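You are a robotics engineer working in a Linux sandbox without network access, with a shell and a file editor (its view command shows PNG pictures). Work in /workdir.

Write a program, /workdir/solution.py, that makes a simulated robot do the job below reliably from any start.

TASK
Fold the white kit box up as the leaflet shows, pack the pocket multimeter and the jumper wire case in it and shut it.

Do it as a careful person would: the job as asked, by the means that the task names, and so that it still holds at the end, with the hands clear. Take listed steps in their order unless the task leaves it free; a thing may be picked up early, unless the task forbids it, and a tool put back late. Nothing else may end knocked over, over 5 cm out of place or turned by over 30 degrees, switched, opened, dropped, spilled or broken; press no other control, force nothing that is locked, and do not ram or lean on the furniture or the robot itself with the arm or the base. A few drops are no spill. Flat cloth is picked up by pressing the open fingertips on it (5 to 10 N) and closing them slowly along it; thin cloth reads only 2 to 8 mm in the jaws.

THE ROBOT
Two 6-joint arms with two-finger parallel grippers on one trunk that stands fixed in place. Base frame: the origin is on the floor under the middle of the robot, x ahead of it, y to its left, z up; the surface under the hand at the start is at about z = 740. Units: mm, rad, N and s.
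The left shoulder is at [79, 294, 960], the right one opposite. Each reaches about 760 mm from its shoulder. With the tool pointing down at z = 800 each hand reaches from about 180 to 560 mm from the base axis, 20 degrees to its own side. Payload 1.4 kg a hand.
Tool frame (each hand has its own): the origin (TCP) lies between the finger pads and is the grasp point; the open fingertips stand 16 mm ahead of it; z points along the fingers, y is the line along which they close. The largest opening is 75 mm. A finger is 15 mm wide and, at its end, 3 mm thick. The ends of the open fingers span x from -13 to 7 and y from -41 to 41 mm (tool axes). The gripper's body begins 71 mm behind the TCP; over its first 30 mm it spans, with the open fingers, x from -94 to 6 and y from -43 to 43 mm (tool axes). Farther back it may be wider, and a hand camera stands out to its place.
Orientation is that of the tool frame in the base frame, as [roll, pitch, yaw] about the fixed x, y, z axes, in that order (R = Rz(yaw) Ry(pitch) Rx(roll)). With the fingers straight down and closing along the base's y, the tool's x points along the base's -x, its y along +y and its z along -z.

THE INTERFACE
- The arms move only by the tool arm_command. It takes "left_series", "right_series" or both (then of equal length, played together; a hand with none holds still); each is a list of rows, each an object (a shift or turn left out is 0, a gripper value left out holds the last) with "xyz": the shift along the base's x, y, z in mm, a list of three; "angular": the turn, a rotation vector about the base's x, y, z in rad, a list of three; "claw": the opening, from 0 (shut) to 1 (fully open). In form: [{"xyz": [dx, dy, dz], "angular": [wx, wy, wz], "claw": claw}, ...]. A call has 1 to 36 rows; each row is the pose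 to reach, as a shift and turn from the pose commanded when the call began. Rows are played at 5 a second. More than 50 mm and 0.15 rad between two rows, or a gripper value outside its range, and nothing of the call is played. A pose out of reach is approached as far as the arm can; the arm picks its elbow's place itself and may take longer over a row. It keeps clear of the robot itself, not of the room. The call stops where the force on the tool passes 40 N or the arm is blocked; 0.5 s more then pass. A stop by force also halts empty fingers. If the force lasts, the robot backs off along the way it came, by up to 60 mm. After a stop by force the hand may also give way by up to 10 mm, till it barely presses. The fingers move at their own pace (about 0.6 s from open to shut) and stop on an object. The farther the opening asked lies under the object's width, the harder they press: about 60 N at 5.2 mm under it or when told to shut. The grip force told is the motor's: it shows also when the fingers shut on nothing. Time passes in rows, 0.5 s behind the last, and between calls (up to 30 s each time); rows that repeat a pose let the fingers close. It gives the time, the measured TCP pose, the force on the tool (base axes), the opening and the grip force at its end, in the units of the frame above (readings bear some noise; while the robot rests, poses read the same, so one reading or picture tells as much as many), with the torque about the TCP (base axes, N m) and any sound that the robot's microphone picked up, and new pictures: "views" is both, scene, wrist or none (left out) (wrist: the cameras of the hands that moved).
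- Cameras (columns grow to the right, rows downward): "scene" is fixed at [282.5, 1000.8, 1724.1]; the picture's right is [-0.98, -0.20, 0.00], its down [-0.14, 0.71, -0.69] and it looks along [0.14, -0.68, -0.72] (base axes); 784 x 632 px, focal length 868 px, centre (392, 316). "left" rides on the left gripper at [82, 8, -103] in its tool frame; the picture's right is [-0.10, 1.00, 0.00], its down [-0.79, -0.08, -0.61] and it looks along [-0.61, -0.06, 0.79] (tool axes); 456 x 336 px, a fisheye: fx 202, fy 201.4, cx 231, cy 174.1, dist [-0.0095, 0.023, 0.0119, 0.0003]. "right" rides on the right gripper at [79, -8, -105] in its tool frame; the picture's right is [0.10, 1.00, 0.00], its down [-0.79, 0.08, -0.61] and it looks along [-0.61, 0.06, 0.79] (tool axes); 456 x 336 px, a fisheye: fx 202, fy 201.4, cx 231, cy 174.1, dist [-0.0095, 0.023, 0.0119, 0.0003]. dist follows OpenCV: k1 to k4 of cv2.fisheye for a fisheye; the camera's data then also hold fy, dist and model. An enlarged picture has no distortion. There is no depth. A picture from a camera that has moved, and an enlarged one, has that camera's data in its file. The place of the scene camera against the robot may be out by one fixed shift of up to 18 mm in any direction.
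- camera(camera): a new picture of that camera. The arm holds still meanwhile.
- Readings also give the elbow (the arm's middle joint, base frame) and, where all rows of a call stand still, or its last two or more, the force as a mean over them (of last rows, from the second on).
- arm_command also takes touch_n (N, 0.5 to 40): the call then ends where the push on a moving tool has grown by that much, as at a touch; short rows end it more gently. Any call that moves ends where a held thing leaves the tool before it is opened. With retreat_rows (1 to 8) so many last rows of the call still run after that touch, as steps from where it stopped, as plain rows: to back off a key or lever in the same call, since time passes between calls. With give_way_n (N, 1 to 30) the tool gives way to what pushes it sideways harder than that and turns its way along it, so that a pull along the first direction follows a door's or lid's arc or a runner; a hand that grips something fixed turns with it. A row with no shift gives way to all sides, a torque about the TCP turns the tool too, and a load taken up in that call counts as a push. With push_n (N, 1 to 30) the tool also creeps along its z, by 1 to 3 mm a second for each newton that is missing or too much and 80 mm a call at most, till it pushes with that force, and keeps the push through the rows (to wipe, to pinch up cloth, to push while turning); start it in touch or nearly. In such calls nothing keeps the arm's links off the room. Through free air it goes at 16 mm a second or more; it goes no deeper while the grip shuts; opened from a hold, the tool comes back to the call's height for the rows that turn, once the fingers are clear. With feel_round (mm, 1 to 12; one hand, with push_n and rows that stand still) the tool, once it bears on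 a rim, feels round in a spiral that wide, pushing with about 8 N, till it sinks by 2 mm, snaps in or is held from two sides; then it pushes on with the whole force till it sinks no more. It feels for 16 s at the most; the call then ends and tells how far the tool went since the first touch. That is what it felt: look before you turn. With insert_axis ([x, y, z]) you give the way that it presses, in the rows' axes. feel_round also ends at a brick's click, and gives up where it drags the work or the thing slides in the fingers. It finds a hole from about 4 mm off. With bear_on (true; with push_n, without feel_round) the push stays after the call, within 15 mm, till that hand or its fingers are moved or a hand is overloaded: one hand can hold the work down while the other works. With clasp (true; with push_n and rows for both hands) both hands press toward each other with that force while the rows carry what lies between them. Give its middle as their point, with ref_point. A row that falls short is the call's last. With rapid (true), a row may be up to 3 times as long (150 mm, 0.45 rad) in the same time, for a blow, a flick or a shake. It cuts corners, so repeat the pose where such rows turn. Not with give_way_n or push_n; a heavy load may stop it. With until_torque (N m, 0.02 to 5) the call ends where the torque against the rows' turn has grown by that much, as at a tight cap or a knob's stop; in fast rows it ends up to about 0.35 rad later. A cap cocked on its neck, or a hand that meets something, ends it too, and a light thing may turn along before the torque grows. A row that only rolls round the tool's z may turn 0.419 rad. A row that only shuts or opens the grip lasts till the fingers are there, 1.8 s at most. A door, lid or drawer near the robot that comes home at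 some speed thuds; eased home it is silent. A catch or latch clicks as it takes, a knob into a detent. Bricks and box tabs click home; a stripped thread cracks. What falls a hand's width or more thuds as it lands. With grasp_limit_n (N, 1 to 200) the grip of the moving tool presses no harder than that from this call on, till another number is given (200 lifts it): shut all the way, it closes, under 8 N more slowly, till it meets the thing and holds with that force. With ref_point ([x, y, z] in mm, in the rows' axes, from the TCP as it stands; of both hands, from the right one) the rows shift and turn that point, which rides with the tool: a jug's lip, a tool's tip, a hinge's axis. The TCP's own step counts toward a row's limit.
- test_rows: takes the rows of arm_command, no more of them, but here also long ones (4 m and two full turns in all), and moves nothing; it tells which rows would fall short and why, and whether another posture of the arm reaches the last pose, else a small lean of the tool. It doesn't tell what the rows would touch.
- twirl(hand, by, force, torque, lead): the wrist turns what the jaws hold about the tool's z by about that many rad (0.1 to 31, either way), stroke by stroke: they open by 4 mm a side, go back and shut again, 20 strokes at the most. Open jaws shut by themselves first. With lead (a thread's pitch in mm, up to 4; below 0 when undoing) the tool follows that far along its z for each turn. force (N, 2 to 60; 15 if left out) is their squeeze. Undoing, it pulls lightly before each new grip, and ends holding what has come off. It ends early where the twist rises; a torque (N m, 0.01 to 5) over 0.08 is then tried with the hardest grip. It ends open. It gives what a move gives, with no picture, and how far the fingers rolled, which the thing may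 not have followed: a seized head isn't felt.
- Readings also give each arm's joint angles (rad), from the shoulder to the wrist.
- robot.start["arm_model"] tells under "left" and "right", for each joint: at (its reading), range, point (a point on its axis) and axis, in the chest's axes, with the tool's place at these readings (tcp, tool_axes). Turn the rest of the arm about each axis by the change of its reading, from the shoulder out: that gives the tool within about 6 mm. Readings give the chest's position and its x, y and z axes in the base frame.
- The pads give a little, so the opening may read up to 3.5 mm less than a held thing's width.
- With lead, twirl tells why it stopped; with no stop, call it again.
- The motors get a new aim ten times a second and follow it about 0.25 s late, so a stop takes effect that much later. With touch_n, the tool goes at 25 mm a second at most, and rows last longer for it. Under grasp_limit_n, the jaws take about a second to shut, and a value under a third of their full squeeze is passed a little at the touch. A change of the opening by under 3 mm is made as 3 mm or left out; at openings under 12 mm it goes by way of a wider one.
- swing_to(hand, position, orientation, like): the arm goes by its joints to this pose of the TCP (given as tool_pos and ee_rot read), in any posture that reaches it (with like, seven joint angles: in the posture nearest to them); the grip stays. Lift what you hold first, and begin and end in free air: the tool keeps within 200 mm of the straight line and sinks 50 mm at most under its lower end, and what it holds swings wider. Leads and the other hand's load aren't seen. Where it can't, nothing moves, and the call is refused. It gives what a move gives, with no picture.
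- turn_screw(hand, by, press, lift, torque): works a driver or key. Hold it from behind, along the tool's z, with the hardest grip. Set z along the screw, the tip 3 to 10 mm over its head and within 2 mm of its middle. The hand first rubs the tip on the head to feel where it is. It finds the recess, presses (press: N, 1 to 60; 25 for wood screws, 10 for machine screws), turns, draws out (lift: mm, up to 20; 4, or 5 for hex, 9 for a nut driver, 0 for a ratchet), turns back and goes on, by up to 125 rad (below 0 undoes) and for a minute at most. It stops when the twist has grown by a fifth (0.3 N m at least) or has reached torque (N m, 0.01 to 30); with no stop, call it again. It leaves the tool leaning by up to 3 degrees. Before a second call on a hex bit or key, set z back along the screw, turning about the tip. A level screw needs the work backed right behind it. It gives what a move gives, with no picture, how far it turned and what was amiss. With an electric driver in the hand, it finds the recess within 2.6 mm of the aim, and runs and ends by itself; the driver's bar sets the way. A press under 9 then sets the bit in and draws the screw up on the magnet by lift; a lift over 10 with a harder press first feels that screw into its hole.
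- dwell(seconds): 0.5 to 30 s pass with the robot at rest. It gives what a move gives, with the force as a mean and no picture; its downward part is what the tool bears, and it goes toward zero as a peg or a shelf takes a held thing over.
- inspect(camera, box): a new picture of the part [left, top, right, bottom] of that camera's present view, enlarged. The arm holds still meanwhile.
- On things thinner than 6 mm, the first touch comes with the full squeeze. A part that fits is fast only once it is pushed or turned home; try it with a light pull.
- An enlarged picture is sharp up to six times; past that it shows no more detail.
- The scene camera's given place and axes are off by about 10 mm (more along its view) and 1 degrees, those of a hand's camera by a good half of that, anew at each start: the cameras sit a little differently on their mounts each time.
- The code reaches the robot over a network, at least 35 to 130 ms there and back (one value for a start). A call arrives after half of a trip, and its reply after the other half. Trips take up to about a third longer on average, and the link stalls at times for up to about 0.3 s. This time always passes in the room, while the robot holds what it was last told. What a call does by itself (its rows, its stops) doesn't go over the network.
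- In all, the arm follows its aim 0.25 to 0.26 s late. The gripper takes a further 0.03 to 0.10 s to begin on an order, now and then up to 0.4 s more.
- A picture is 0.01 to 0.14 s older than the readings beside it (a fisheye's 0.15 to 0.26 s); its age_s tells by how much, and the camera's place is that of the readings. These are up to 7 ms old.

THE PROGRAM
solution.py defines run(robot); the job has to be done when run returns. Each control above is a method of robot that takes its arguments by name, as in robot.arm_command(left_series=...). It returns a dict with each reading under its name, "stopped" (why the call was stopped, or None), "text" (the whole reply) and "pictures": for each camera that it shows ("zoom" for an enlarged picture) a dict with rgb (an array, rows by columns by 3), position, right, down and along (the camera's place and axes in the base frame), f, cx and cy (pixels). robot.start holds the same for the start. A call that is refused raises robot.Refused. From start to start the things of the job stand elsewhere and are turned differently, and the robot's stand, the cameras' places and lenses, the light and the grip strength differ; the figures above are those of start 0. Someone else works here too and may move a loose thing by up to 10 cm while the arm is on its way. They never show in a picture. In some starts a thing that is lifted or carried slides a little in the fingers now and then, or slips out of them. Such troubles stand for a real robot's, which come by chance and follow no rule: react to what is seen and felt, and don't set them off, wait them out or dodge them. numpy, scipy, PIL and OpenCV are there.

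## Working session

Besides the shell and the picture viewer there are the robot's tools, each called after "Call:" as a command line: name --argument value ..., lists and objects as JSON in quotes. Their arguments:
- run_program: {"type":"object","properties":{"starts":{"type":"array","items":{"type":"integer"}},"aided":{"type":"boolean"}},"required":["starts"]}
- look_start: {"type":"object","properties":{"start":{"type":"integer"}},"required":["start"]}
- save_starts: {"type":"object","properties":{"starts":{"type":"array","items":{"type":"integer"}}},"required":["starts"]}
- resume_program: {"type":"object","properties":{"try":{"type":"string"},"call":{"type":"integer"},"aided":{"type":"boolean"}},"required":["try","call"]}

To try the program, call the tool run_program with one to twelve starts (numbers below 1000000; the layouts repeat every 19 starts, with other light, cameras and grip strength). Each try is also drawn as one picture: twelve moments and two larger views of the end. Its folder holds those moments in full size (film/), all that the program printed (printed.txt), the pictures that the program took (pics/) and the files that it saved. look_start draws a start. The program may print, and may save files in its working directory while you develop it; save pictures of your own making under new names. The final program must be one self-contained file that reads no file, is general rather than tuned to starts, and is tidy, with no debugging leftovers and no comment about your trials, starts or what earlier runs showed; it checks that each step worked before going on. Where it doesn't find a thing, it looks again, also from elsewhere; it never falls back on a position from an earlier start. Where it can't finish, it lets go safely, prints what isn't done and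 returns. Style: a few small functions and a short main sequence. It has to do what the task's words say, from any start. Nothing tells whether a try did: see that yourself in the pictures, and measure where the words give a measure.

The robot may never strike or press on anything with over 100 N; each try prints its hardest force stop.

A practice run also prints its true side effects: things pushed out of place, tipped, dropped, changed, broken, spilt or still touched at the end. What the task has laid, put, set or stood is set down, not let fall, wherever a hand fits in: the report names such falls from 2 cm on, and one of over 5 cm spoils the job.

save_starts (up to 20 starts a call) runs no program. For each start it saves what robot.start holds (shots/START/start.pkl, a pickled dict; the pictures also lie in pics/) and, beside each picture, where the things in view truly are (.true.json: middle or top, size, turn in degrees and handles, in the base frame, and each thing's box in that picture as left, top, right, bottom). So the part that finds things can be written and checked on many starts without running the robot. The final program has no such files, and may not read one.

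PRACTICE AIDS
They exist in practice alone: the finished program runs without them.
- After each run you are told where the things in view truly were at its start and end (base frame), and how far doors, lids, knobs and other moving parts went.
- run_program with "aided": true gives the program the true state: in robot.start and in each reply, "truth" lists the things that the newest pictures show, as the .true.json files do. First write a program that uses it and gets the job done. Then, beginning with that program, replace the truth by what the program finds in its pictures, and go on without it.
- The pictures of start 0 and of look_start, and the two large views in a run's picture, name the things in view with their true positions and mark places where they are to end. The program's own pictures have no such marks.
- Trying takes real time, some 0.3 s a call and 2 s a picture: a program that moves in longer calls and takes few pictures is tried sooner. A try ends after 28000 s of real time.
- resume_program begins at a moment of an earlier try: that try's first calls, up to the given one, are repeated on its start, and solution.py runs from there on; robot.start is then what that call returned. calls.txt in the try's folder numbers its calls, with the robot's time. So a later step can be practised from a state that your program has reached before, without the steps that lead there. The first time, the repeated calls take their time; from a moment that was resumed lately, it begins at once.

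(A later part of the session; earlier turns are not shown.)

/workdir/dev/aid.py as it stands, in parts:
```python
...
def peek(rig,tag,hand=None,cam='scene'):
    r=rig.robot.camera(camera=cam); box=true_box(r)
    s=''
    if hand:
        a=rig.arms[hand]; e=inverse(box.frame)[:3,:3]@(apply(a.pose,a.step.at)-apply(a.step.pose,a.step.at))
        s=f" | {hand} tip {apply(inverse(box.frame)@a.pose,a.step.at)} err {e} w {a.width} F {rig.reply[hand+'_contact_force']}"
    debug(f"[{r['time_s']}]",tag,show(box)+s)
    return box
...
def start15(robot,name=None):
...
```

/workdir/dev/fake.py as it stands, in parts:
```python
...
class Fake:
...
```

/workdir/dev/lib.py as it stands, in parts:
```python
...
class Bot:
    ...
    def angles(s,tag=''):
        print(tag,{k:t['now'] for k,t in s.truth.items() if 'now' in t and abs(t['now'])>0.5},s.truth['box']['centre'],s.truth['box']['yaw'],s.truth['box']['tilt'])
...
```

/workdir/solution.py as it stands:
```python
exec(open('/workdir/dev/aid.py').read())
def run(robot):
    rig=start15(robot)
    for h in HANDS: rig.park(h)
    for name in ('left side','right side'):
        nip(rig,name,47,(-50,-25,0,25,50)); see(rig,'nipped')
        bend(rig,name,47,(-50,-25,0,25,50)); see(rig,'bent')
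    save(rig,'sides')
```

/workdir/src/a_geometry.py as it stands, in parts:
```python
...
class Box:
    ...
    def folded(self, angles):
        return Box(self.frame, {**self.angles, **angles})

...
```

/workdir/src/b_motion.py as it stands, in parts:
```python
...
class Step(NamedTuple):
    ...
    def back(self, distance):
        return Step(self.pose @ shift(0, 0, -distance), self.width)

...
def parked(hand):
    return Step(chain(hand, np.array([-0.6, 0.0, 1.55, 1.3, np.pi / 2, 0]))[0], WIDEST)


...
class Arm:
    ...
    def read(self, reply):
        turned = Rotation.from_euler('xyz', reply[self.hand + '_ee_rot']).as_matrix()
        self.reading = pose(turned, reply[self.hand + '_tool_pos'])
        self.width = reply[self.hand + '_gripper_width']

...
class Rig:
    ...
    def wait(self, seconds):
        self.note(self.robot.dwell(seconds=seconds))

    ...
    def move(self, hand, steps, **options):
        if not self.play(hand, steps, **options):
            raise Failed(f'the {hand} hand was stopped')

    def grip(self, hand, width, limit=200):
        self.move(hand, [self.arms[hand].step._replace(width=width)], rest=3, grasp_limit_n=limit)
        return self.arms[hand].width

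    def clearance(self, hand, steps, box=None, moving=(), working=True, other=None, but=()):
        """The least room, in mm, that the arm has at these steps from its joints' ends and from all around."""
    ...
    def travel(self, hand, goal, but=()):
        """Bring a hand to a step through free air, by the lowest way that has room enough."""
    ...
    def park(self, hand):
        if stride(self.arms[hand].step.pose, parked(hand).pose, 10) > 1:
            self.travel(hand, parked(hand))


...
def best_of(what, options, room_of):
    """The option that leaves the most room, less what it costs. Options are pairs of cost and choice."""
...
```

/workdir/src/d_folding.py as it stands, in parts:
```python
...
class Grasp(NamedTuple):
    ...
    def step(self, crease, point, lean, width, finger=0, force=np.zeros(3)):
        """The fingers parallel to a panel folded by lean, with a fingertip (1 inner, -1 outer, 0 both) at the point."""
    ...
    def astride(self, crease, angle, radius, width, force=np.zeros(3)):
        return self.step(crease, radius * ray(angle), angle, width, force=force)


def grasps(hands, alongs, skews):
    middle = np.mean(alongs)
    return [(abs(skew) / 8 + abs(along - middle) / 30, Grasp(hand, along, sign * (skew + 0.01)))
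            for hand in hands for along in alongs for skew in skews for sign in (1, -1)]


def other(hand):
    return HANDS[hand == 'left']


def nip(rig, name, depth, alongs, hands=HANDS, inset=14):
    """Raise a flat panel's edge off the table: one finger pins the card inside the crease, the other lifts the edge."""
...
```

```bash
cd /workdir && cat src/b_motion.py && cat src/d_folding.py && cat dev/aid.py && cat dev/fake.py
```

```text
# ---------------------------------------------------------------- moving

class Step(NamedTuple):
    """Where a hand is truly to be, how wide open, and with what force it is to push there."""
    pose: np.ndarray
    width: float
    force: np.ndarray = np.zeros(3)
    at: np.ndarray = TIP

    def moved(self, offset):
        return self._replace(pose=shift(*offset) @ self.pose)

    def back(self, distance):
        return Step(self.pose @ shift(0, 0, -distance), self.width)

    def toward(self, other, share):
        return Step(blend(self.pose, other.pose, share),
                    *(a + (b - a) * share for a, b in zip(self[1:], other[1:])))


def parked(hand):
    return Step(chain(hand, np.array([-0.6, 0.0, 1.55, 1.3, np.pi / 2, 0]))[0], WIDEST)


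def stride(A, B, pace):
    """How many rows it takes from one pose to the next at so many mm a row."""
    angle = np.linalg.norm(rotvec(B[:3, :3] @ A[:3, :3].T))
    return max(np.linalg.norm(B[:3, 3] - A[:3, 3]), 310 * angle) / pace


class Arm:
    def __init__(self, hand, reply):
        self.hand = hand
        self.offsets = np.zeros(6)  # true joint angles less those read
        self.read(reply)
        self.command = self.reading
        self.step = Step(self.reading, WIDEST)

    def read(self, reply):
        turned = Rotation.from_euler('xyz', reply[self.hand + '_ee_rot']).as_matrix()
        self.reading = pose(turned, reply[self.hand + '_tool_pos'])
        self.width = reply[self.hand + '_gripper_width']

    @property
    def pose(self):
        return chain(self.hand, joints_for(self.hand, self.reading) + self.offsets)[0]

    def aim(self, step):
        """The joint angles to command so that the soft arm rests at the step's pose under the step's force."""
        q = joints_for(self.hand, step.pose)
        T, axes, points = chain(self.hand, q)
        torques = np.cross(axes, apply(T, step.at) - points) @ step.force
        return q - self.offsets + torques / JOINT_STIFFNESS


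class Rig:
    """The robot's two arms and what they must keep clear of."""

    def __init__(self, robot):
        self.robot = robot
        self.arms = {hand: Arm(hand, robot.start) for hand in HANDS}
        self.box = None
        self.things = {}

    def note(self, reply):
        for arm in self.arms.values():
            arm.read(reply)
        self.reply = reply
        return reply

    def wait(self, seconds):
        self.note(self.robot.dwell(seconds=seconds))

    def play(self, hand, steps, pace=10, rest=0, **options):
        """Lead a hand through the steps. Tells whether it got to the end without a stop."""
        arm, rows = self.arms[hand], []
        last, last_aim = arm.step, arm.command
        for step in steps:
            aim = chain(hand, arm.aim(step))[0]
            count = int(max(stride(last.pose, step.pose, pace), stride(last_aim, aim, min(3 * pace, 36)))) + 1
            rows += [last.toward(step, (i + 1) / count) for i in range(count)]
            last, last_aim = step, aim
        rows += [last] * rest
        commands, command = [], arm.command
        for step in rows:
            aim = chain(hand, arm.aim(step))[0]
            count = int(stride(command, aim, 45)) + 1
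            commands += [(blend(command, aim, (i + 1) / count), step) for i in range(count)]
            command = aim
        for first in range(0, len(commands), 36):
            part = commands[first:first + 36]
            series = [{'xyz': (T[:3, 3] - arm.command[:3, 3]).tolist(),
                       'angular': rotvec(T[:3, :3] @ arm.command[:3, :3].T).tolist(),
                       'claw': float(np.clip(step.width / WIDEST, 0, 1))} for T, step in part]
            reply = self.note(self.robot.arm_command(**{hand + '_series': series}, **options))
            arm.command, arm.step = part[-1]
            if reply['stopped'] or 'out of reach' in reply['text']:
                debug('STOP', reply['stopped'], [l for l in reply['text'].split('\n') if 'reach' in l])
                arm.command, arm.step = arm.reading, Step(arm.pose, arm.step.width)
                return False
        return True

    def move(self, hand, steps, **options):
        if not self.play(hand, steps, **options):
            raise Failed(f'the {hand} hand was stopped')

    def grip(self, hand, width, limit=200):
        self.move(hand, [self.arms[hand].step._replace(width=width)], rest=3, grasp_limit_n=limit)
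        return self.arms[hand].width

    def clearance(self, hand, steps, box=None, moving=(), working=True, other=None, but=()):
        """The least room, in mm, that the arm has at these steps from its joints' ends and from all around."""
        arm, mate = self.arms[hand], self.arms[HANDS[hand == 'left']]
        other = other or mate.step
        mates = [arm_balls(mate.hand, q, other.width) for q in (joints_for(mate.hand, other.pose), mate.aim(other))]
        postures = [(joints_for(hand, step.pose), arm.aim(step), step.width) for step in steps]
        angles = np.array([q for true, aim, _ in postures for q in (true, aim)])
        room = {'joints': 150 * np.minimum(angles - JOINT_RANGE[:, 0], JOINT_RANGE[:, 1] - angles).min()}
        if room['joints'] > -10:
            true, aimed = (np.array([arm_balls(hand, p[k], p[2]) for p in postures]) for k in (0, 1))
            bulk = true[:, FINGERTIP_BALLS if working else 0:].reshape(-1, 4)
            for balls, theirs in zip((true, aimed), mates):
                balls, theirs = balls[:, FINGERTIP_BALLS:].reshape(-1, 4), theirs[FINGERTIP_BALLS:]
                apart = cdist(balls[:, :3], theirs[:, :3]) - balls[:, 3:] - theirs[:, 3]
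                room['arm'] = min(room.get('arm', 99), apart.min() - 8)
                room['stand'] = min(room.get('stand', 99), *(block.gaps(balls).min() - 12 for block in STAND))
            for block in [TABLE_TOP] + (box or self.box).blocks(moving):
                room[block.name] = 2 * block.gaps(bulk).min()
            for name, block in self.things.items():
                if name not in but:
                    room[name] = block.gaps(true.reshape(-1, 4)).min() - 8
        self.tightest = min(room, key=room.get)
        return room[self.tightest]

    def travel(self, hand, goal, but=()):
        """Bring a hand to a step through free air, by the lowest way that has room enough."""
        start = self.arms[hand].step._replace(force=np.zeros(3))
        ends = min(self.clearance(hand, [start, goal], working=False, but=but), 16)
        home = joints_for(hand, parked(hand).pose)
        ways = []
        for lift, homeward in itertools.product((0, 50, 100, 150), (0, 0.3, 0.6, 1)):
            a, b = (joints_for(hand, step.moved(lift * Z).pose) for step in (start, goal))
            middle = (a + b) / 2 * (1 - homeward) + home * homeward
            arc = [a + (middle - a) * s for s in np.arange(6) / 6] + [middle + (b - middle) * s for s in np.arange(7) / 6]
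            way = [Step(chain(hand, q)[0], goal.width) for q in arc]
            way = [start.moved(lift / 2 * Z)] + way + [goal.moved(lift / 2 * Z), goal]
            ways.append((lift + 200 * homeward, way))
        best = None
        for _, way in sorted(ways, key=lambda w: w[0]):
            room = self.clearance(hand, way, working=False, but=but)
            if best is None or room > best[0]:
                best = room, way, self.tightest
            if room > ends - 2:
                break
        if best[0] < 5: debug('travel', hand, best[0], best[2])
        self.move(hand, thinned([start] + best[1], 40), pace=42)

    def park(self, hand):
        if stride(self.arms[hand].step.pose, parked(hand).pose, 10) > 1:
            self.travel(hand, parked(hand))


def thinned(steps, pace):
    """The steps after the first, without those that lie less than a row apart."""
    kept = steps[:1]
    for step, following in zip(steps[1:], steps[2:]):
        if stride(kept[-1].pose, following.pose, pace) > 1:
            kept.append(step)
    return kept[1:] + steps[-1:]


def best_of(what, options, room_of):
    """The option that leaves the most room, less what it costs. Options are pairs of cost and choice."""
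    best = (-np.inf, None, None)
    for cost, option in sorted(options, key=lambda pair: pair[0]):
        if 20 - cost <= best[0]:
            break
        room = min(room_of(option), 20)
        if room - cost > best[0]:
            best = room - cost, room, option
    debug('plan', what, best[1:], room_of(best[2]), RIG[0].tightest)
    if best[1] < -2:
        raise Failed(f'no room to {what}')
    return best[2]


# ---------------------------------------------------------------- folding

class Grasp(NamedTuple):
    """A way to come at a panel: with which hand, where along its crease, and slanted how far along it."""
    hand: str
    along: float
    skew: float

    def step(self, crease, point, lean, width, finger=0, force=np.zeros(3)):
        """The fingers parallel to a panel folded by lean, with a fingertip (1 inner, -1 outer, 0 both) at the point."""
        out, slant = ray(lean), ray(self.skew)
        z = -out * slant[0] + Z * slant[1]
        x = -np.copysign(1, self.skew) * (out * slant[1] + Z * slant[0])
        axes = np.array([x, cross(z, x), z]).T
        tip = np.array([5, finger * width / 2 * (axes[:, 1] @ ray(lean + 90)), 16])
        return Step(crease @ pose(axes, point + self.along * Z - axes @ tip), width, force, tip)

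    def astride(self, crease, angle, radius, width, force=np.zeros(3)):
        return self.step(crease, radius * ray(angle), angle, width, force=force)


def grasps(hands, alongs, skews):
    middle = np.mean(alongs)
    return [(abs(skew) / 8 + abs(along - middle) / 30, Grasp(hand, along, sign * (skew + 0.01)))
            for hand in hands for along in alongs for skew in skews for sign in (1, -1)]


def other(hand):
    return HANDS[hand == 'left']


def nip(rig, name, depth, alongs, hands=HANDS, inset=14):
    """Raise a flat panel's edge off the table: one finger pins the card inside the crease, the other lifts the edge."""
    crease = rig.box.crease(name)
    width = min(depth + inset + 6, WIDEST)
    pin = np.array([-inset, CARD / 2, 0])

    def steps(grasp):
        down = grasp.step(crease, pin, 87.2, width, 1)
        pressed = [down._replace(force=-force * Z, at=down.at * (1, share, 1)) for force, share in ((8, 0.3), (21, 0.75))]
        rocked = [grasp.step(crease, pin, lean, width - 6, 1, -21 * Z)._replace(width=0) for lean in (100, 110, 119)]
        return [down.back(50), down.back(10), down] + pressed, rocked

    grasp = best_of('raise the ' + name, grasps(hands, alongs, (0, 12, 24)), lambda g: rig.clearance(
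        g.hand, [s._replace(width=width) for s in sum(steps(g), [])], other=parked(other(g.hand))))
    hand, (down, rocked) = grasp.hand, steps(grasp)
    rig.park(other(hand))
    rig.travel(hand, down[0])
    rig.move(hand, down[1:], pace=10)
    rig.grip(hand, 0, limit=10)
    rig.move(hand, rocked, pace=14, rest=6)
    peek(rig, 'rocked', hand)
    rig.grip(hand, width)
    free = Step(rocked[-1].pose, width)
    rig.move(hand, [free, free.moved(50 * Z)], pace=20)


def bend(rig, name, depth, alongs, hands=HANDS, peak=148):
    """Take a raised panel between the jaws and crease it far enough over that it springs back to about upright."""
    crease, now = rig.box.crease(name), rig.box.angles[name]
    down = -2 * Z

    def steps(grasp):
        first = [grasp.step(crease, 23 * ray(now) + 1.5 * ray(now + 90), 68, 36, 1)]
        first = [first[0].back(55), first[0].back(12), first[0].back(1)]
        return first, [grasp.astride(crease, angle, radius, 3, down) for angle, radius in (
            (68, 26), (100, 26), (68, 20), (110, 20), (peak, 20), (88, 20))]

    grasp = best_of('bend the ' + name, grasps(hands, alongs, (0, 15, 25, 35, 45)), lambda g: rig.clearance(
        g.hand, sum(steps(g), []), moving=[name], other=parked(other(g.hand))))
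    hand = grasp.hand

    def swing(start, end, radius):
        angles = np.linspace(start, end, 1 + int(abs(end - start) / 10))
        rig.move(hand, [grasp.astride(crease, angle, radius, 0, down) for angle in angles], pace=25, rest=1)

    first = steps(grasp)[0]
    rig.park(other(hand))
    rig.travel(hand, first[0])
    rig.move(hand, first[1:], pace=12, rest=1)
    rig.move(hand, [grasp.astride(crease, 68, 26, 0, down)], pace=8, rest=4, grasp_limit_n=200)
    peek(rig, 'gripped', hand)
    swing(68, 105, 28)
    rig.wait(4)
    swing(105, 66, 28)
    rig.grip(hand, 20)
    rig.move(hand, [grasp.astride(crease, 66, 20, 20)], rest=1)
    rig.grip(hand, 0)
    peek(rig, 'deep', hand)
    swing(66, peak, 20)
    rig.wait(8)
    peek(rig, 'peak', hand)
    swing(peak, 87, 20)
    rig.grip(hand, 30)
    rig.move(hand, [rig.arms[hand].step.back(60)], pace=20)
# development harness: builds the namespace from src/*.py, with truth-based beliefs
import glob,pickle,os,json
for f in sorted(glob.glob('/workdir/src/*.py')): exec(compile(open(f).read(),f,'exec'))
np.set_printoptions(suppress=True,precision=1,linewidth=200)
RIG=[None]
def fmt(a):
    if isinstance(a,(float,np.floating)): return round(float(a),1)
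    if isinstance(a,tuple): return tuple(fmt(x) for x in a)
    if isinstance(a,dict): return {k:fmt(v) for k,v in a.items()}
    return a
def debug(*a): print(*[fmt(x) for x in a],flush=True)
TRUTH={}
def true_box(reply):
    for t in reply.get('truth') or []: TRUTH[t['name'].replace('white kit box','').strip() or 'base']=t
    new={t['name'].replace('white kit box','').strip() or 'base':t for t in reply.get('truth') or []}
    ang={k:t['now'] for k,t in TRUTH.items() if 'now' in t}
    b=TRUTH['base']; x0=np.r_[b['centre'][:2],b['yaw']]
    flat=Box(pose(),ang)
    loc=[];tgt=[]
    for k,t in new.items():
        if 'pivot' in t:
            a=flat.crease(k); loc.append((a[:3,3],a[:3,2])); tgt.append(t['pivot'])
    def res(x):
        B=on_table(*x); out=[x[:2]-x0[:2],[(x[2]-x0[2])*.7]]
        for (p,a),t in zip(loc,tgt): out.append(np.cross(apply(B,p)-t,B[:3,:3]@a))
        return np.concatenate(out)
    x=least_squares(res,x0).x
    return Box(on_table(*x),ang)
SHORT=lambda k:''.join(w[0] for w in k.split())+('' if k!='lid flap' else 'p')
def show(box): return f"box {box.frame[0,3]:.1f},{box.frame[1,3]:.1f},{heading(box.frame):.1f} z{TRUTH['base']['centre'][2]} t{TRUTH['base']['tilt']} "+' '.join(f'{SHORT(k)}={v:.0f}' for k,v in box.angles.items() if abs(v)>1)
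def peek(rig,tag,hand=None,cam='scene'):
    r=rig.robot.camera(camera=cam); box=true_box(r)
    s=''
    if hand:
        a=rig.arms[hand]; e=inverse(box.frame)[:3,:3]@(apply(a.pose,a.step.at)-apply(a.step.pose,a.step.at))
        s=f" | {hand} tip {apply(inverse(box.frame)@a.pose,a.step.at)} err {e} w {a.width} F {rig.reply[hand+'_contact_force']}"
    debug(f"[{r['time_s']}]",tag,show(box)+s)
    return box
def see(rig,tag=''): rig.box=peek(rig,tag)
def save(rig,name):
    pickle.dump({h:(a.command,tuple(a.step),a.offsets) for h,a in rig.arms.items()},open(f'/workdir/dev/ck_{name}.pkl','wb'))
    rig.robot.dwell(seconds=.5); debug('CHECKPOINT',name)
def start15(robot,name=None):
    rig=Rig(robot); RIG[0]=rig; rig.reply=robot.start
    for h,o in (('left',[0.04,0.5,-0.45,0.28,-0.65,-5.03]),('right',[-1.16,2.22,-2.56,3.6,0.17,-3.37])):
        a=rig.arms[h]; a.offsets=np.radians(o); a.step=Step(a.pose,a.width)
    if name:
        for h,(c,s,o) in pickle.load(open(f'/workdir/dev/ck_{name}.pkl','rb')).items(): rig.arms[h].command=c; rig.arms[h].step=Step(*s)
    rig.things['leaflet']=Block('leaflet',on_table(635,175,11)@turn(Y,27),(0,-210,0),(150,210,297))
    see(rig,'start')
    return rig
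# offline stand-in for the robot: follows commands exactly
exec(open('/workdir/dev/aid.py').read())
class Fake:
    def __init__(s,n=15):
        s.start=pickle.load(open(f'/workdir/shots/{n}/start.pkl','rb')); s.r=dict(s.start); s.n=n; s.rows=0; s.calls=0
        s.r['truth']=json.load(open(f'/workdir/shots/{n}/pics/000_scene.true.json'))['things']
    def arm_command(s,**k):
        s.calls+=1
        for h in HANDS:
            if h+'_series' in k:
                r=k[h+'_series'][-1]; s.rows+=len(k[h+'_series'])
                s.r[h+'_tool_pos']=np.array(s.r[h+'_tool_pos'])+r['xyz']
                s.r[h+'_ee_rot']=(Rotation.from_rotvec(r['angular'])*Rotation.from_euler('xyz',s.r[h+'_ee_rot'])).as_euler('xyz')
                s.r[h+'_gripper_width']=max(2,r['claw']*75)
        return s.r
    def dwell(s,**k): return s.r
    def camera(s,**k): return s.r
```

View /workdir/start0/pics/000_scene.png

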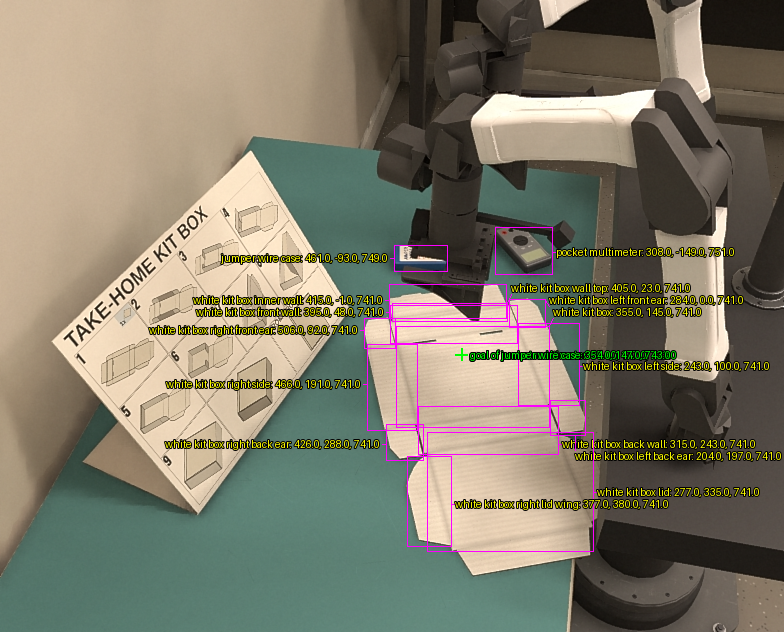

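```bash
cd /workdir && ls shots/15/pics pics runs runs/019_start15 runs/019_start15/pics dev; cat shots/15/pics/000_scene.true.json | head -c 6000
```

```text
dev:
__pycache__
aid.py
body.py
cal.py
collfit.py
collfit2.py
d5.pkl
fake.py
fit0.py
kin.py
lib.py
model.py
refine.py
scan.py
spheres.pkl
stiff.py
x15.py

pics:

runs:
002_start0
003_start15
004_start14
005_start15
006_start15
007_start15
008_start15
009_start15
010_start15
011_start15
012_start15
013_start15
014_start15
015_start15
016_start15
017_start15
018_start15
019_start15

runs/019_start15:
calls.txt
film
film.png
log.pkl
pics
printed.txt
solution.py

runs/019_start15/pics:
022_left.json
022_left.png
023_left.json
023_left.png
025_left.json
025_left.png
026_left.json
026_left.png
030_left.json
030_left.png
034_left.json
034_left.png
035_left.json
035_left.png
039_left.json
039_left.png
043_left.json
043_left.png
046_left.json
046_left.png
049_left.json
049_left.png
053_left.json
053_left.png
056_left.json
056_left.png
059_left.json
059_left.png
063_left.json
063_left.png
066_left.json
066_left.png
069_left.json
069_left.png
073_left.json
073_left.png
078_left.json
078_left.png
081_left.json
081_left.png
084_left.json
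084_left.png
093_left.json
093_left.png
096_left.json
096_left.png
099_left.json
099_left.png
116_left.json
116_left.png
119_left.json
119_left.png
124_left.json
124_left.png
126_left.json
126_left.png
129_left.json
129_left.png
131_left.json
131_left.png

shots/15/pics:
000_left.json
000_left.png
000_left.true.json
000_right.json
000_right.png
000_right.true.json
000_scene.json
000_scene.png
000_scene.true.json
{"time_s": 0.0, "things": [{"name": "white kit box", "centre": [408.0, 105.0, 741.0], "size": [193.0, 163.0, 3.0], "yaw": 5.0, "tilt": 0, "foot_top_z": [740.0, 743.0], "box": [313, 300, 434, 438]}, {"name": "pocket multimeter", "centre": [339.0, -268.0, 751.0], "size": [54.0, 108.0, 23.0], "yaw": -165.0, "tilt": 0, "foot_top_z": [740.0, 763.0], "box": [590, 382, 659, 437]}, {"name": "white kit box inside", "top": [408.0, 107.0, 743.0], "size": [166.0, 126.0], "yaw": 5.0}, {"name": "jumper wire case", "centre": [467.0, -211.0, 749.0], "size": [50.0, 115.0, 18.0], "yaw": 131.0, "tilt": 0, "foot_top_z": [740.0, 758.0], "box": [544, 293, 615, 364]}, {"name": "white kit box inner wall", "centre": [421.0, -53.0, 741.0], "handles": [[422.0, -68.0, 741.0]], "moves": "turns", "axis": [-1.0, -0.08, 0.0], "pivot": [419.0, -30.0, 741.0], "now": 0.0, "shut_open": [90.0, 0.0], "box": [455, 298, 502, 421]}, {"name": "white kit box wall top", "centre": [419.0, -26.0, 741.0], "moves": "turns", "axis": [-1.0, -0.08, 0.0], "pivot": [419.0, -23.0, 741.0], "now": -0.0, "shut_open": [90.0, 0.0], "box": [451, 299, 471, 421]}, {"name": "white kit box left front ear", "centre": [297.0, -12.0, 741.0], "handles": [[309.0, -34.0, 741.0]], "moves": "turns", "axis": [-1.0, -0.08, 0.0], "pivot": [294.0, 17.0, 741.0], "now": -0.0, "shut_open": [90.0, 0.0], "box": [432, 425, 477, 458]}, {"name":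 "white kit box lid flap", "centre": [383.0, 405.0, 741.0], "handles": [[382.0, 417.0, 741.0]], "moves": "turns", "axis": [1.0, 0.08, 0.0], "pivot": [385.0, 386.0, 741.0], "now": 0.0, "shut_open": [90.0, 0.0], "box": [152, 327, 180, 444]}, {"name": "white kit box front wall", "centre": [417.0, 0.0, 741.0], "moves": "turns", "axis": [-1.0, -0.08, 0.0], "pivot": [415.0, 24.0, 741.0], "now": -0.0, "shut_open": [90.0, 0.0], "box": [420, 297, 468, 427]}, {"name": "white kit box left lid wing", "centre": [281.0, 304.0, 741.0], "handles": [[268.0, 313.0, 741.0]], "moves": "turns", "axis": [-0.08, 1.0, 0.0], "pivot": [300.0, 302.0, 741.0], "now": 0.0, "shut_open": [90.0, 0.0], "box": [184, 437, 283, 474]}, {"name": "white kit box lid", "centre": [391.0, 310.0, 741.0], "moves": "turns", "axis": [1.0, 0.08, 0.0], "pivot": [398.0, 234.0, 741.0], "now": 0.0, "shut_open": [90.0, 0.0], "box": [179, 315, 287, 448]}, {"name": "white kit box right front ear", "centre": [537.0, 8.0, 741.0], "handles": [[534.0, -15.0, 741.0]], "moves": "turns", "axis": [-1.0, -0.08, 0.0], "pivot": [535.0, 37.0, 741.0], "now": -0.0, "shut_open": [90.0, 0.0], "box": [415, 271, 456, 299]}, {"name": "white kit box left back ear", "centre": [280.0, 200.0, 741.0], "handles": [[288.0, 221.0, 741.0]], "moves": "turns", "axis": [1.0, 0.08, 0.0], "pivot": [281.0, 173.0, 741.0], "now": 0.0, "shut_open": [90.0, 0.0], "box": [285, 439, 325, 471]}, {"name": "white kit box left side", "centre": [288.0, 95.0, 741.0], "moves": "turns", "axis": [-0.08, 1.0, 0.0], "pivot": [312.0, 97.0, 741.0], "now": 0.0, "shut_open": [90.0, 0.0], "box": [323, 426, 436, 470]}, {"name": "white kit box right lid wing", "centre": [501.0, 322.0, 741.0], "handles": [[513.0, 334.0, 741.0]], "moves": "turns", "axis": [0.08, -1.0, 0.0], "pivot": [483.0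, 318.0, 741.0], "now": 0.0, "shut_open": [90.0, 0.0], "box": [184, 294, 277, 323]}, {"name": "white kit box back wall", "centre": [399.0, 210.0, 741.0], "moves": "turns", "axis": [1.0, 0.08, 0.0], "pivot": [401.0, 187.0, 741.0], "now": -0.0, "shut_open": [90.0, 0.0], "box": [281, 310, 321, 440]}]}
```

```bash
cd /workdir && python - <<'EOF'
s=open('src/d_folding.py').read()
i=s.index('def bend(')
s=s[:i]+'''def pinching(grasp, crease, depth, now, lean=85):
    """Steps that take a raised edge between the jaws: the outer pad carries it up while they close."""
    bite = min(depth * ray(now)[1] + 1, 22)
    edge = depth * ray(now) - bite * ray(lean)
    ready = grasp.step(crease, edge + 8 * X, lean, 54, -1)
    steps = [ready.back(55), ready.back(10), ready]
    for width in (42, 32, 22, 13):
        angle = max(now, lean - np.degrees(np.arctan2(width - 3, bite)))
        steps.append(grasp.step(crease, depth * ray(angle) - bite * ray(lean) - ray(lean + 90), lean, width, -1))
    return steps + [grasp.astride(crease, lean, depth - bite, 0)], depth - bite


def swinging(grasp, crease, start, end, radius, force=-2 * Z):
    return [grasp.astride(crease, angle, radius, 0, force) for angle in np.linspace(start, end, 2 + int(abs(end - start) / 10))]


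def bend(rig, name, depth, alongs, hands=HANDS, peak=130):
    """Take a raised panel between the jaws and crease it far enough over that it springs back to about upright."""
    crease, now = rig.box.crease(name), rig.box.angles[name]

    def steps(grasp):
        pinch, radius = pinching(grasp, crease, depth, now)
        return pinch, swinging(grasp, crease, 85, peak, radius), swinging(grasp, crease, peak, 82, radius)

    grasp = best_of('bend the ' + name, grasps(hands, alongs, (0, 15, 25, 35)), lambda g: rig.clearance(
        g.hand, sum(steps(g), [])[::2], moving=[name], other=parked(other(g.hand))))
    hand, (pinch, over, back) = grasp.hand, steps(grasp)
    rig.park(other(hand))
    rig.travel(hand, pinch[0])
    rig.move(hand, pinch[1:3], pace=12, rest=1)
    peek(rig, 'ready', hand)
    rig.move(hand, pinch[3:], pace=6, rest=4, grasp_limit_n=200)
    peek(rig, 'gripped', hand)
    rig.move(hand, over, pace=25, rest=1)
    rig.wait(8)
    peek(rig, 'peak', hand)
    rig.move(hand, back, pace=25, rest=1)
    rig.grip(hand, 30)
    rig.move(hand, [rig.arms[hand].step.back(50)], pace=20)
'''
open('src/d_folding.py','w').write(s)
EOF
cat > /tmp/t.py <<'EOF'
exec(open('/workdir/dev/fake.py').read())
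import time
robot=Fake(); rig=start15(robot); t=time.time()
for h in HANDS: rig.park(h)
for name in ('left side','right side'):
    nip(rig,name,47,(-50,-25,0,25,50)); rig.box=rig.box.folded({name:18})
    bend(rig,name,47,(-50,-25,0,25,50)); rig.box=rig.box.folded({name:76})
print(robot.calls,robot.rows,time.time()-t)
EOF
python /tmp/t.py; cat last.sh
```

```text
[0.0] start box 408.2,105.2,4.7 z741.0 t0 
plan raise the left side (20, ('left', 0, -0.0)) 53.9 base
[0.0] rocked box 408.2,105.2,4.7 z741.0 t0  | left tip [-64.3 -14.1 -53.3] err [ 18.3 -14.1 -56.3] w 2 F [0.2, -0.5, 0.2]
plan bend the left side (20, ('left', 0, -15.0)) 28.0 joints
[0.0] ready box 408.2,105.2,4.7 z741.0 t0  | left tip [-147.9    0.     0.6] err [-0.  0. -0.] w 54.0 F [0.2, -0.5, 0.2]
[0.0] gripped box 408.2,105.2,4.7 z741.0 t0  | left tip [-99.3  -0.   32.9] err [ 0. -0.  0.] w 2 F [0.2, -0.5, 0.2]
[0.0] peak box 408.2,105.2,4.7 z741.0 t0  | left tip [-72.5   0.1  18. ] err [ 3.8  0.1 -7.7] w 2 F [0.2, -0.5, 0.2]
plan raise the right side (20, ('left', 0, 12.0)) 50.6 stand
[0.0] rocked box 408.2,105.2,4.7 z741.0 t0  | left tip [-24.   51.3 -75.6] err [-106.6   51.3  -78.6] w 2 F [0.2, -0.5, 0.2]
plan bend the right side (20, ('left', 0, 15.0)) 31.7 joints
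[0.0] ready box 408.2,105.2,4.7 z741.0 t0  | left tip [147.9  -0.    0.6] err [ 0. -0.  0.] w 54.0 F [0.2, -0.5, 0.2]
[0.0] gripped box 408.2,105.2,4.7 z741.0 t0  | left tip [99.3 -0.  32.9] err [-0. -0.  0.] w 2 F [0.2, -0.5, 0.2]
[0.0] peak box 408.2,105.2,4.7 z741.0 t0  | left tip [66.1  5.4 13.1] err [-10.3   5.4 -12.5] w 2 F [0.2, -0.5, 0.2]
28 271 0.5110201835632324
#!/bin/bash
cat $(ls -d /workdir/runs/* | tail -1)/printed.txt | cut -c1-${2:-200} | head -${1:-60}
```

Call:
run_program --starts '[15]' --aided true

```text
start 15: the program crashed; ended at 0 s after 1 calls; force stops 0; side effects: none; picture: runs/020_start15/film.png
truly, at the start (base frame, mm): white kit box middle [408.0, 105.0, 741.0], turned 5.0 degrees; pocket multimeter middle [339.0, -268.0, 751.0], turned -165.0 degrees; white kit box inside top [408.0, 107.0, 743.0], turned 5.0 degrees; jumper wire case middle [467.0, -211.0, 749.0], turned 131.0 degrees; white kit box inner wall middle [421.0, -53.0, 741.0], turned to 0.0 degrees (shut 90.0, open 0.0); white kit box wall top middle [419.0, -26.0, 741.0], turned to -0.0 degrees (shut 90.0, open 0.0); white kit box left front ear middle [297.0, -12.0, 741.0], turned to -0.0 degrees (shut 90.0, open 0.0); white kit box lid flap middle [383.0, 405.0, 741.0], turned to 0.0 degrees (shut 90.0, open 0.0); white kit box front wall middle [417.0, 0.0, 741.0], turned to -0.0 degrees (shut 90.0, open 0.0); white kit box left lid wing middle [281.0, 304.0, 741.0], turned to 0.0 degrees (shut 90.0, open 0.0); white kit box lid middle [391.0, 310.0, 741.0], turned to 0.0 degrees (shut 90.0, open 0.0); white kit box right front ear middle [537.0, 8.0, 741.0], turned to -0.0 degrees (shut 90.0, open 0.0); white kit box left back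 ear middle [280.0, 200.0, 741.0], turned to 0.0 degrees (shut 90.0, open 0.0); white kit box left side middle [288.0, 95.0, 741.0], turned to 0.0 degrees (shut 90.0, open 0.0); white kit box right lid wing middle [501.0, 322.0, 741.0], turned to 0.0 degrees (shut 90.0, open 0.0); white kit box back wall middle [399.0, 210.0, 741.0], turned to -0.0 degrees (shut 90.0, open 0.0)
truly, at the end (base frame, mm): white kit box middle [408.0, 105.0, 741.0], turned 5.0 degrees; pocket multimeter middle [339.0, -268.0, 751.0], turned -165.0 degrees; white kit box inside top [408.0, 107.0, 743.0], turned 5.0 degrees; jumper wire case middle [467.0, -211.0, 749.0], turned 131.0 degrees; white kit box inner wall middle [421.0, -53.0, 741.0], turned to 0.0 degrees (shut 90.0, open 0.0); white kit box wall top middle [419.0, -26.0, 741.0], turned to -0.0 degrees (shut 90.0, open 0.0); white kit box left front ear middle [297.0, -12.0, 741.0], turned to -0.0 degrees (shut 90.0, open 0.0); white kit box lid flap middle [383.0, 405.0, 741.0], turned to 0.0 degrees (shut 90.0, open 0.0); white kit box front wall middle [417.0, 0.0, 741.0], turned to -0.0 degrees (shut 90.0, open 0.0); white kit box left lid wing middle [281.0, 304.0, 741.0], turned to 0.0 degrees (shut 90.0, open 0.0); white kit box lid middle [391.0, 310.0, 741.0], turned to 0.0 degrees (shut 90.0, open 0.0); white kit box right front ear middle [537.0, 8.0, 741.0], turned to -0.0 degrees (shut 90.0, open 0.0); white kit box left back ear middle [280.0, 200.0, 741.0], turned to 0.0 degrees (shut 90.0, open 0.0); white kit box left side middle [288.0, 95.0, 741.0], turned to 0.0 degrees (shut 90.0, open 0.0); white kit box right lid wing middle [501.0, 322.0, 741.0], turned to 0.0 degrees (shut 90.0, open 0.0); white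 kit box back wall middle [399.0, 210.0, 741.0], turned to -0.0 degrees (shut 90.0, open 0.0)
truly, parts that move: white kit box inner wall turns from 90 (shut) to 0 (open) degrees: 0 at the start, 0 to 0 on the way, 0 at the end; white kit box wall top turns from 90 (shut) to 0 (open) degrees: -0 at the start, -0 to -0 on the way, -0 at the end; white kit box left front ear turns from 90 (shut) to 0 (open) degrees: -0 at the start, -0 to -0 on the way, -0 at the end; white kit box lid flap turns from 90 (shut) to 0 (open) degrees: 0 at the start, 0 to 0 on the way, 0 at the end; white kit box front wall turns from 90 (shut) to 0 (open) degrees: -0 at the start, -0 to -0 on the way, -0 at the end; white kit box left lid wing turns from 90 (shut) to 0 (open) degrees: 0 at the start, 0 to 0 on the way, 0 at the end; white kit box lid turns from 90 (shut) to 0 (open) degrees: 0 at the start, 0 to 0 on the way, 0 at the end; white kit box right front ear turns from 90 (shut) to 0 (open) degrees: -0 at the start, -0 to -0 on the way, -0 at the end
Traceback (most recent call last):
  File "solution.py", line 3, in run
    rig=start15(robot)
  File "<string>", line 50, in start15
  File "<string>", line 39, in see
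  File "<string>", line 37, in peek
KeyError: 'time_s'
```

```bash
cd /workdir && sed -i "s/debug(f\"\[{r\['time_s'\]}\]\"/debug(f\"[{rig.reply['time_s']}]\"/" dev/aid.py && grep -n "time_s" dev/aid.py
```

```text
37:    debug(f"[{rig.reply['time_s']}]",tag,show(box)+s)
```

Call:
run_program --starts '[15]' --aided true

```text
start 15: the program crashed; ended at 61 s after 25 calls; force stops 1, the hardest at 40 N; side effects: none; picture: runs/021_start15/film.png
truly, at the start (base frame, mm): white kit box middle [408.0, 105.0, 741.0], turned 5.0 degrees; pocket multimeter middle [339.0, -268.0, 751.0], turned -165.0 degrees; white kit box inside top [408.0, 107.0, 743.0], turned 5.0 degrees; jumper wire case middle [467.0, -211.0, 749.0], turned 131.0 degrees; white kit box inner wall middle [421.0, -53.0, 741.0], turned to 0.0 degrees (shut 90.0, open 0.0); white kit box wall top middle [419.0, -26.0, 741.0], turned to -0.0 degrees (shut 90.0, open 0.0); white kit box left front ear middle [297.0, -12.0, 741.0], turned to -0.0 degrees (shut 90.0, open 0.0); white kit box lid flap middle [383.0, 405.0, 741.0], turned to 0.0 degrees (shut 90.0, open 0.0); white kit box front wall middle [417.0, 0.0, 741.0], turned to -0.0 degrees (shut 90.0, open 0.0); white kit box left lid wing middle [281.0, 304.0, 741.0], turned to 0.0 degrees (shut 90.0, open 0.0); white kit box lid middle [391.0, 310.0, 741.0], turned to 0.0 degrees (shut 90.0, open 0.0); white kit box right front ear middle [537.0, 8.0, 741.0], turned to -0.0 degrees (shut 90.0, open 0.0); white kit box left back ear middle [280.0, 200.0, 741.0], turned to 0.0 degrees (shut 90.0, open 0.0); white kit box left side middle [288.0, 95.0, 741.0], turned to 0.0 degrees (shut 90.0, open 0.0); white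 kit box right lid wing middle [501.0, 322.0, 741.0], turned to 0.0 degrees (shut 90.0, open 0.0); white kit box back wall middle [399.0, 210.0, 741.0], turned to -0.0 degrees (shut 90.0, open 0.0)
truly, at the end (base frame, mm): white kit box middle [416.0, 107.0, 741.0], turned 6.0 degrees; pocket multimeter middle [339.0, -268.0, 751.0], turned -165.0 degrees; white kit box inside top [416.0, 109.0, 743.0], turned 6.0 degrees; jumper wire case middle [467.0, -211.0, 749.0], turned 131.0 degrees; white kit box right side middle [535.0, 120.0, 742.0], turned to 0.0 degrees (shut 90.0, open 0.0); white kit box right front ear middle [547.0, 13.0, 742.0], turned to 0.1 degrees (shut 90.0, open 0.0); white kit box back wall middle [405.0, 212.0, 742.0], turned to 0.0 degrees (shut 90.0, open 0.0); white kit box front wall middle [427.0, 2.0, 742.0], turned to 0.1 degrees (shut 90.0, open 0.0); white kit box wall top middle [430.0, -25.0, 742.0], turned to -0.0 degrees (shut 90.0, open 0.0); white kit box inner wall middle [433.0, -51.0, 742.0], turned to -0.0 degrees (shut 90.0, open 0.0); leaflet middle [732.0, 170.0, 873.0], turned -79.0 degrees; white kit box right lid wing middle [503.0, 326.0, 742.0], turned to -0.0 degrees (shut 90.0, open 0.0); white kit box lid middle [394.0, 311.0, 742.0], turned to -0.1 degrees (shut 90.0, open 0.0); white kit box left side middle [296.0, 94.0, 744.0], turned to 6.5 degrees (shut 90.0, open 0.0); white kit box left back ear middle [286.0, 198.0, 744.0], turned to 0.6 degrees (shut 90.0, open 0.0); white kit box left front ear middle [308.0, -13.0, 744.0], turned to 0.1 degrees (shut 90.0, open 0.0)
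truly, parts that move: white kit box inner wall turns from 90 (shut) to 0 (open) degrees: 0 at the start, 0 to 0 on the way, -0 at the end; white kit box wall top turns from 90 (shut) to 0 (open) degrees: -0 at the start, -0 to -0 on the way, -0 at the end; white kit box left front ear turns from 90 (shut) to 0 (open) degrees: -0 at the start, -0 to 0.1 on the way, 0.1 at the end; white kit box lid flap turns from 90 (shut) to 0 (open) degrees: 0 at the start, 0 to 0 on the way, 0 at the end; white kit box front wall turns from 90 (shut) to 0 (open) degrees: -0 at the start, -0 to 0.1 on the way, 0.1 at the end; white kit box left lid wing turns from 90 (shut) to 0 (open) degrees: 0 at the start, 0 to 0.1 on the way, 0.1 at the end; white kit box lid turns from 90 (shut) to 0 (open) degrees: 0 at the start, -0.1 to 0 on the way, -0.1 at the end; white kit box right front ear turns from 90 (shut) to 0 (open) degrees: -0 at the start, -0 to 0.1 on the way, 0.1 at the end
[0.0] start box 408.2,105.2,4.7 z741.0 t0 
plan raise the left side (20, ('left', 0, -0.0)) 53.9 base
[25.5] rocked box 407.9,105.0,4.8 z741.0 t0 ls=6 | left tip [-67.7  -4.3 -10.7] err [ 14.6  -4.6 -13.7] w 7.0 F [1.1, 0.3, 17.3]
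[28.9] nipped box 407.7,105.0,4.8 z741.0 t0 ls=6
plan bend the left side (20, ('left', 0, -15.0)) 21.8 joints
[32.6] ready box 407.7,105.0,4.8 z741.0 t0 ls=6 | left tip [-151.2    0.5    1.2] err [-0.3  0.5  0.7] w 54.1 F [-0.3, 0.3, 0.4]
[36.7] gripped box 416.0,106.9,6.1 z741.0 t0 ls=6 | left tip [-109.1    3.    41.1] err [-0.4  1.7 -1.5] w 0.0 F [-0.2, 0.3, 0.3]
[48.4] peak box 416.0,106.9,6.1 z741.0 t0 ls=6 | left tip [-74.4   0.4  25.8] err [ 4.1 -0.2 -7.3] w 0.0 F [-1.7, 0.5, 0.6]
[55.2] bent box 416.0,106.9,6.1 z741.0 t0 ls=6
plan raise the right side (20, ('left', 0, 12.0)) 43.6 joints
STOP stopped in row 8 (left hand): the force on the tool passed its limit at 40 N (the readings are from after the stop); the commanded pose is now the measured one []
Traceback (most recent call last):
  File "solution.py", line 6, in run
    nip(rig,name,47,(-50,-25,0,25,50)); see(rig,'nipped')
    ~~~^^^^^^^^^^^^^^^^^^^^^^^^^^^^^^^
  File "/workdir/src/d_folding.py", line 51, in nip
    rig.move(hand, down[1:], pace=10)
    ~~~~~~~~^^^^^^^^^^^^^^^^^^^^^^^^^
  File "/workdir/src/b_motion.py", line 107, in move
    raise Failed(f'the {hand} hand was stopped')
<run_path>.Failed: the left hand was stopped
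```

```bash
cd /workdir && cat runs/019_start15/solution.py | head -80; sed -n 1,200p dev/x15.py | cut -c1-220; cat runs/021_start15/calls.txt | cut -c1-150
```

```text
import sys; sys.path.insert(0,'/workdir/dev')
from x15 import *
import x15
def run(robot):
    b=Bot(robot)
    def see(tag): b.cam('left'); b.angles(f"{b.r['time_s']} {tag}"); return b.truth['left side']['now']
    def G(al,r=30,f=2):
        a=d(al); e=np.array([-np.cos(a),0,np.sin(a)])
        return CF('left',tool(np.array([-96.6,0,1.5])+r*e,-e,(0,1,0),tip=(-1,0,16)),(0,0,-f))
    see('now'); x15.B[:2,3]=[410,105]
    last=95;rest=60
    for t,hold in ((115,0),(115,0),(115,5),(115,15),(115,30),(115,60),(115,120),(115,240)):
        b.move(left=[G(x) for x in np.linspace(last,t,6)],v=10,hold=2); see('push')
        while hold>0: b.note(robot.dwell(seconds=min(30,hold))); hold-=30
        see('held')
        last=max(62,rest+5)
        b.move(left=[G(x) for x in np.linspace(t,last,6)],v=10,hold=1)
        b.move(left=b.cmd['left'],claw=.45,hold=3); rest=see('    REST')
        b.move(left=b.cmd['left'],claw=0,hold=4)
    b.move(left=b.cmd['left'],claw=.45,hold=3)
    for i in range(4): b.note(robot.dwell(seconds=30)); see('free')
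from lib import *
DQ={'left':np.radians([0.04,0.5,-0.45,0.28,-0.65,-5.03]),'right':np.radians([-1.16,2.22,-2.56,3.6,0.17,-3.37])}
MODEL=pickle.load(open('/workdir/shots/15/start.pkl','rb'))['arm_model']
B=pose(rot([0,0,np.radians(4.7)]),[408,105,740])
def C(h,Tb):
    T=B@Tb; q=ik(T,h)
    assert margin(T,h)>0,(h,q)
    return fk(MODEL[h],q-DQ[h])@inv(fk(MODEL[h],q))@T
def true(b,h,tip=(0,0,16)):
    T=b.at(h);q=ik(T,h)
    return app(inv(B)@fk(MODEL[h],q+DQ[h])@inv(fk(MODEL[h],q))@T,tip)
def d(a): return np.radians(a)
K=np.array([70,70,70,10,10,10.])
def jac(h,q):
    T=fk(MODEL[h],q)
    return np.array([np.r_[(fk(MODEL[h],q+e)[:3,3]-T[:3,3])/1e3,rotvec(fk(MODEL[h],q+e)[:3,:3]@T[:3,:3].T)]/1e-5 for e in np.eye(6)*1e-5])
def CF(h,Tb,F,tip=(0,0,16)):
    T=B@Tb;q=ik(T,h);assert margin(T,h)>0,(h,q)
    F=B[:3,:3]@np.array(F,float)
    dq=jac(h,q)@np.r_[F,np.cross(T[:3,:3]@np.array(tip)/1e3,F)]/K
    return fk(MODEL[h],q-DQ[h]+dq)@inv(fk(MODEL[h],q))@T
1 0.1 s camera
2 3.2 s arm_command
3 6.2 s arm_command
4 12.2 s arm_command
5 14.9 s arm_command
6 21.1 s arm_command
7 25.5 s arm_command
8 25.5 s camera
9 27.3 s arm_command
10 28.9 s arm_command
11 29.0 s camera
12 30.9 s arm_command
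13 32.6 s arm_command
14 32.7 s camera
15 36.7 s arm_command
16 36.8 s camera
17 39.8 s arm_command
18 48.4 s dwell
19 48.4 s camera
20 52.4 s arm_command
21 54.0 s arm_command
22 55.2 s arm_command
23 55.3 s camera
24 58.3 s arm_command
25 60.5 s arm_command
```

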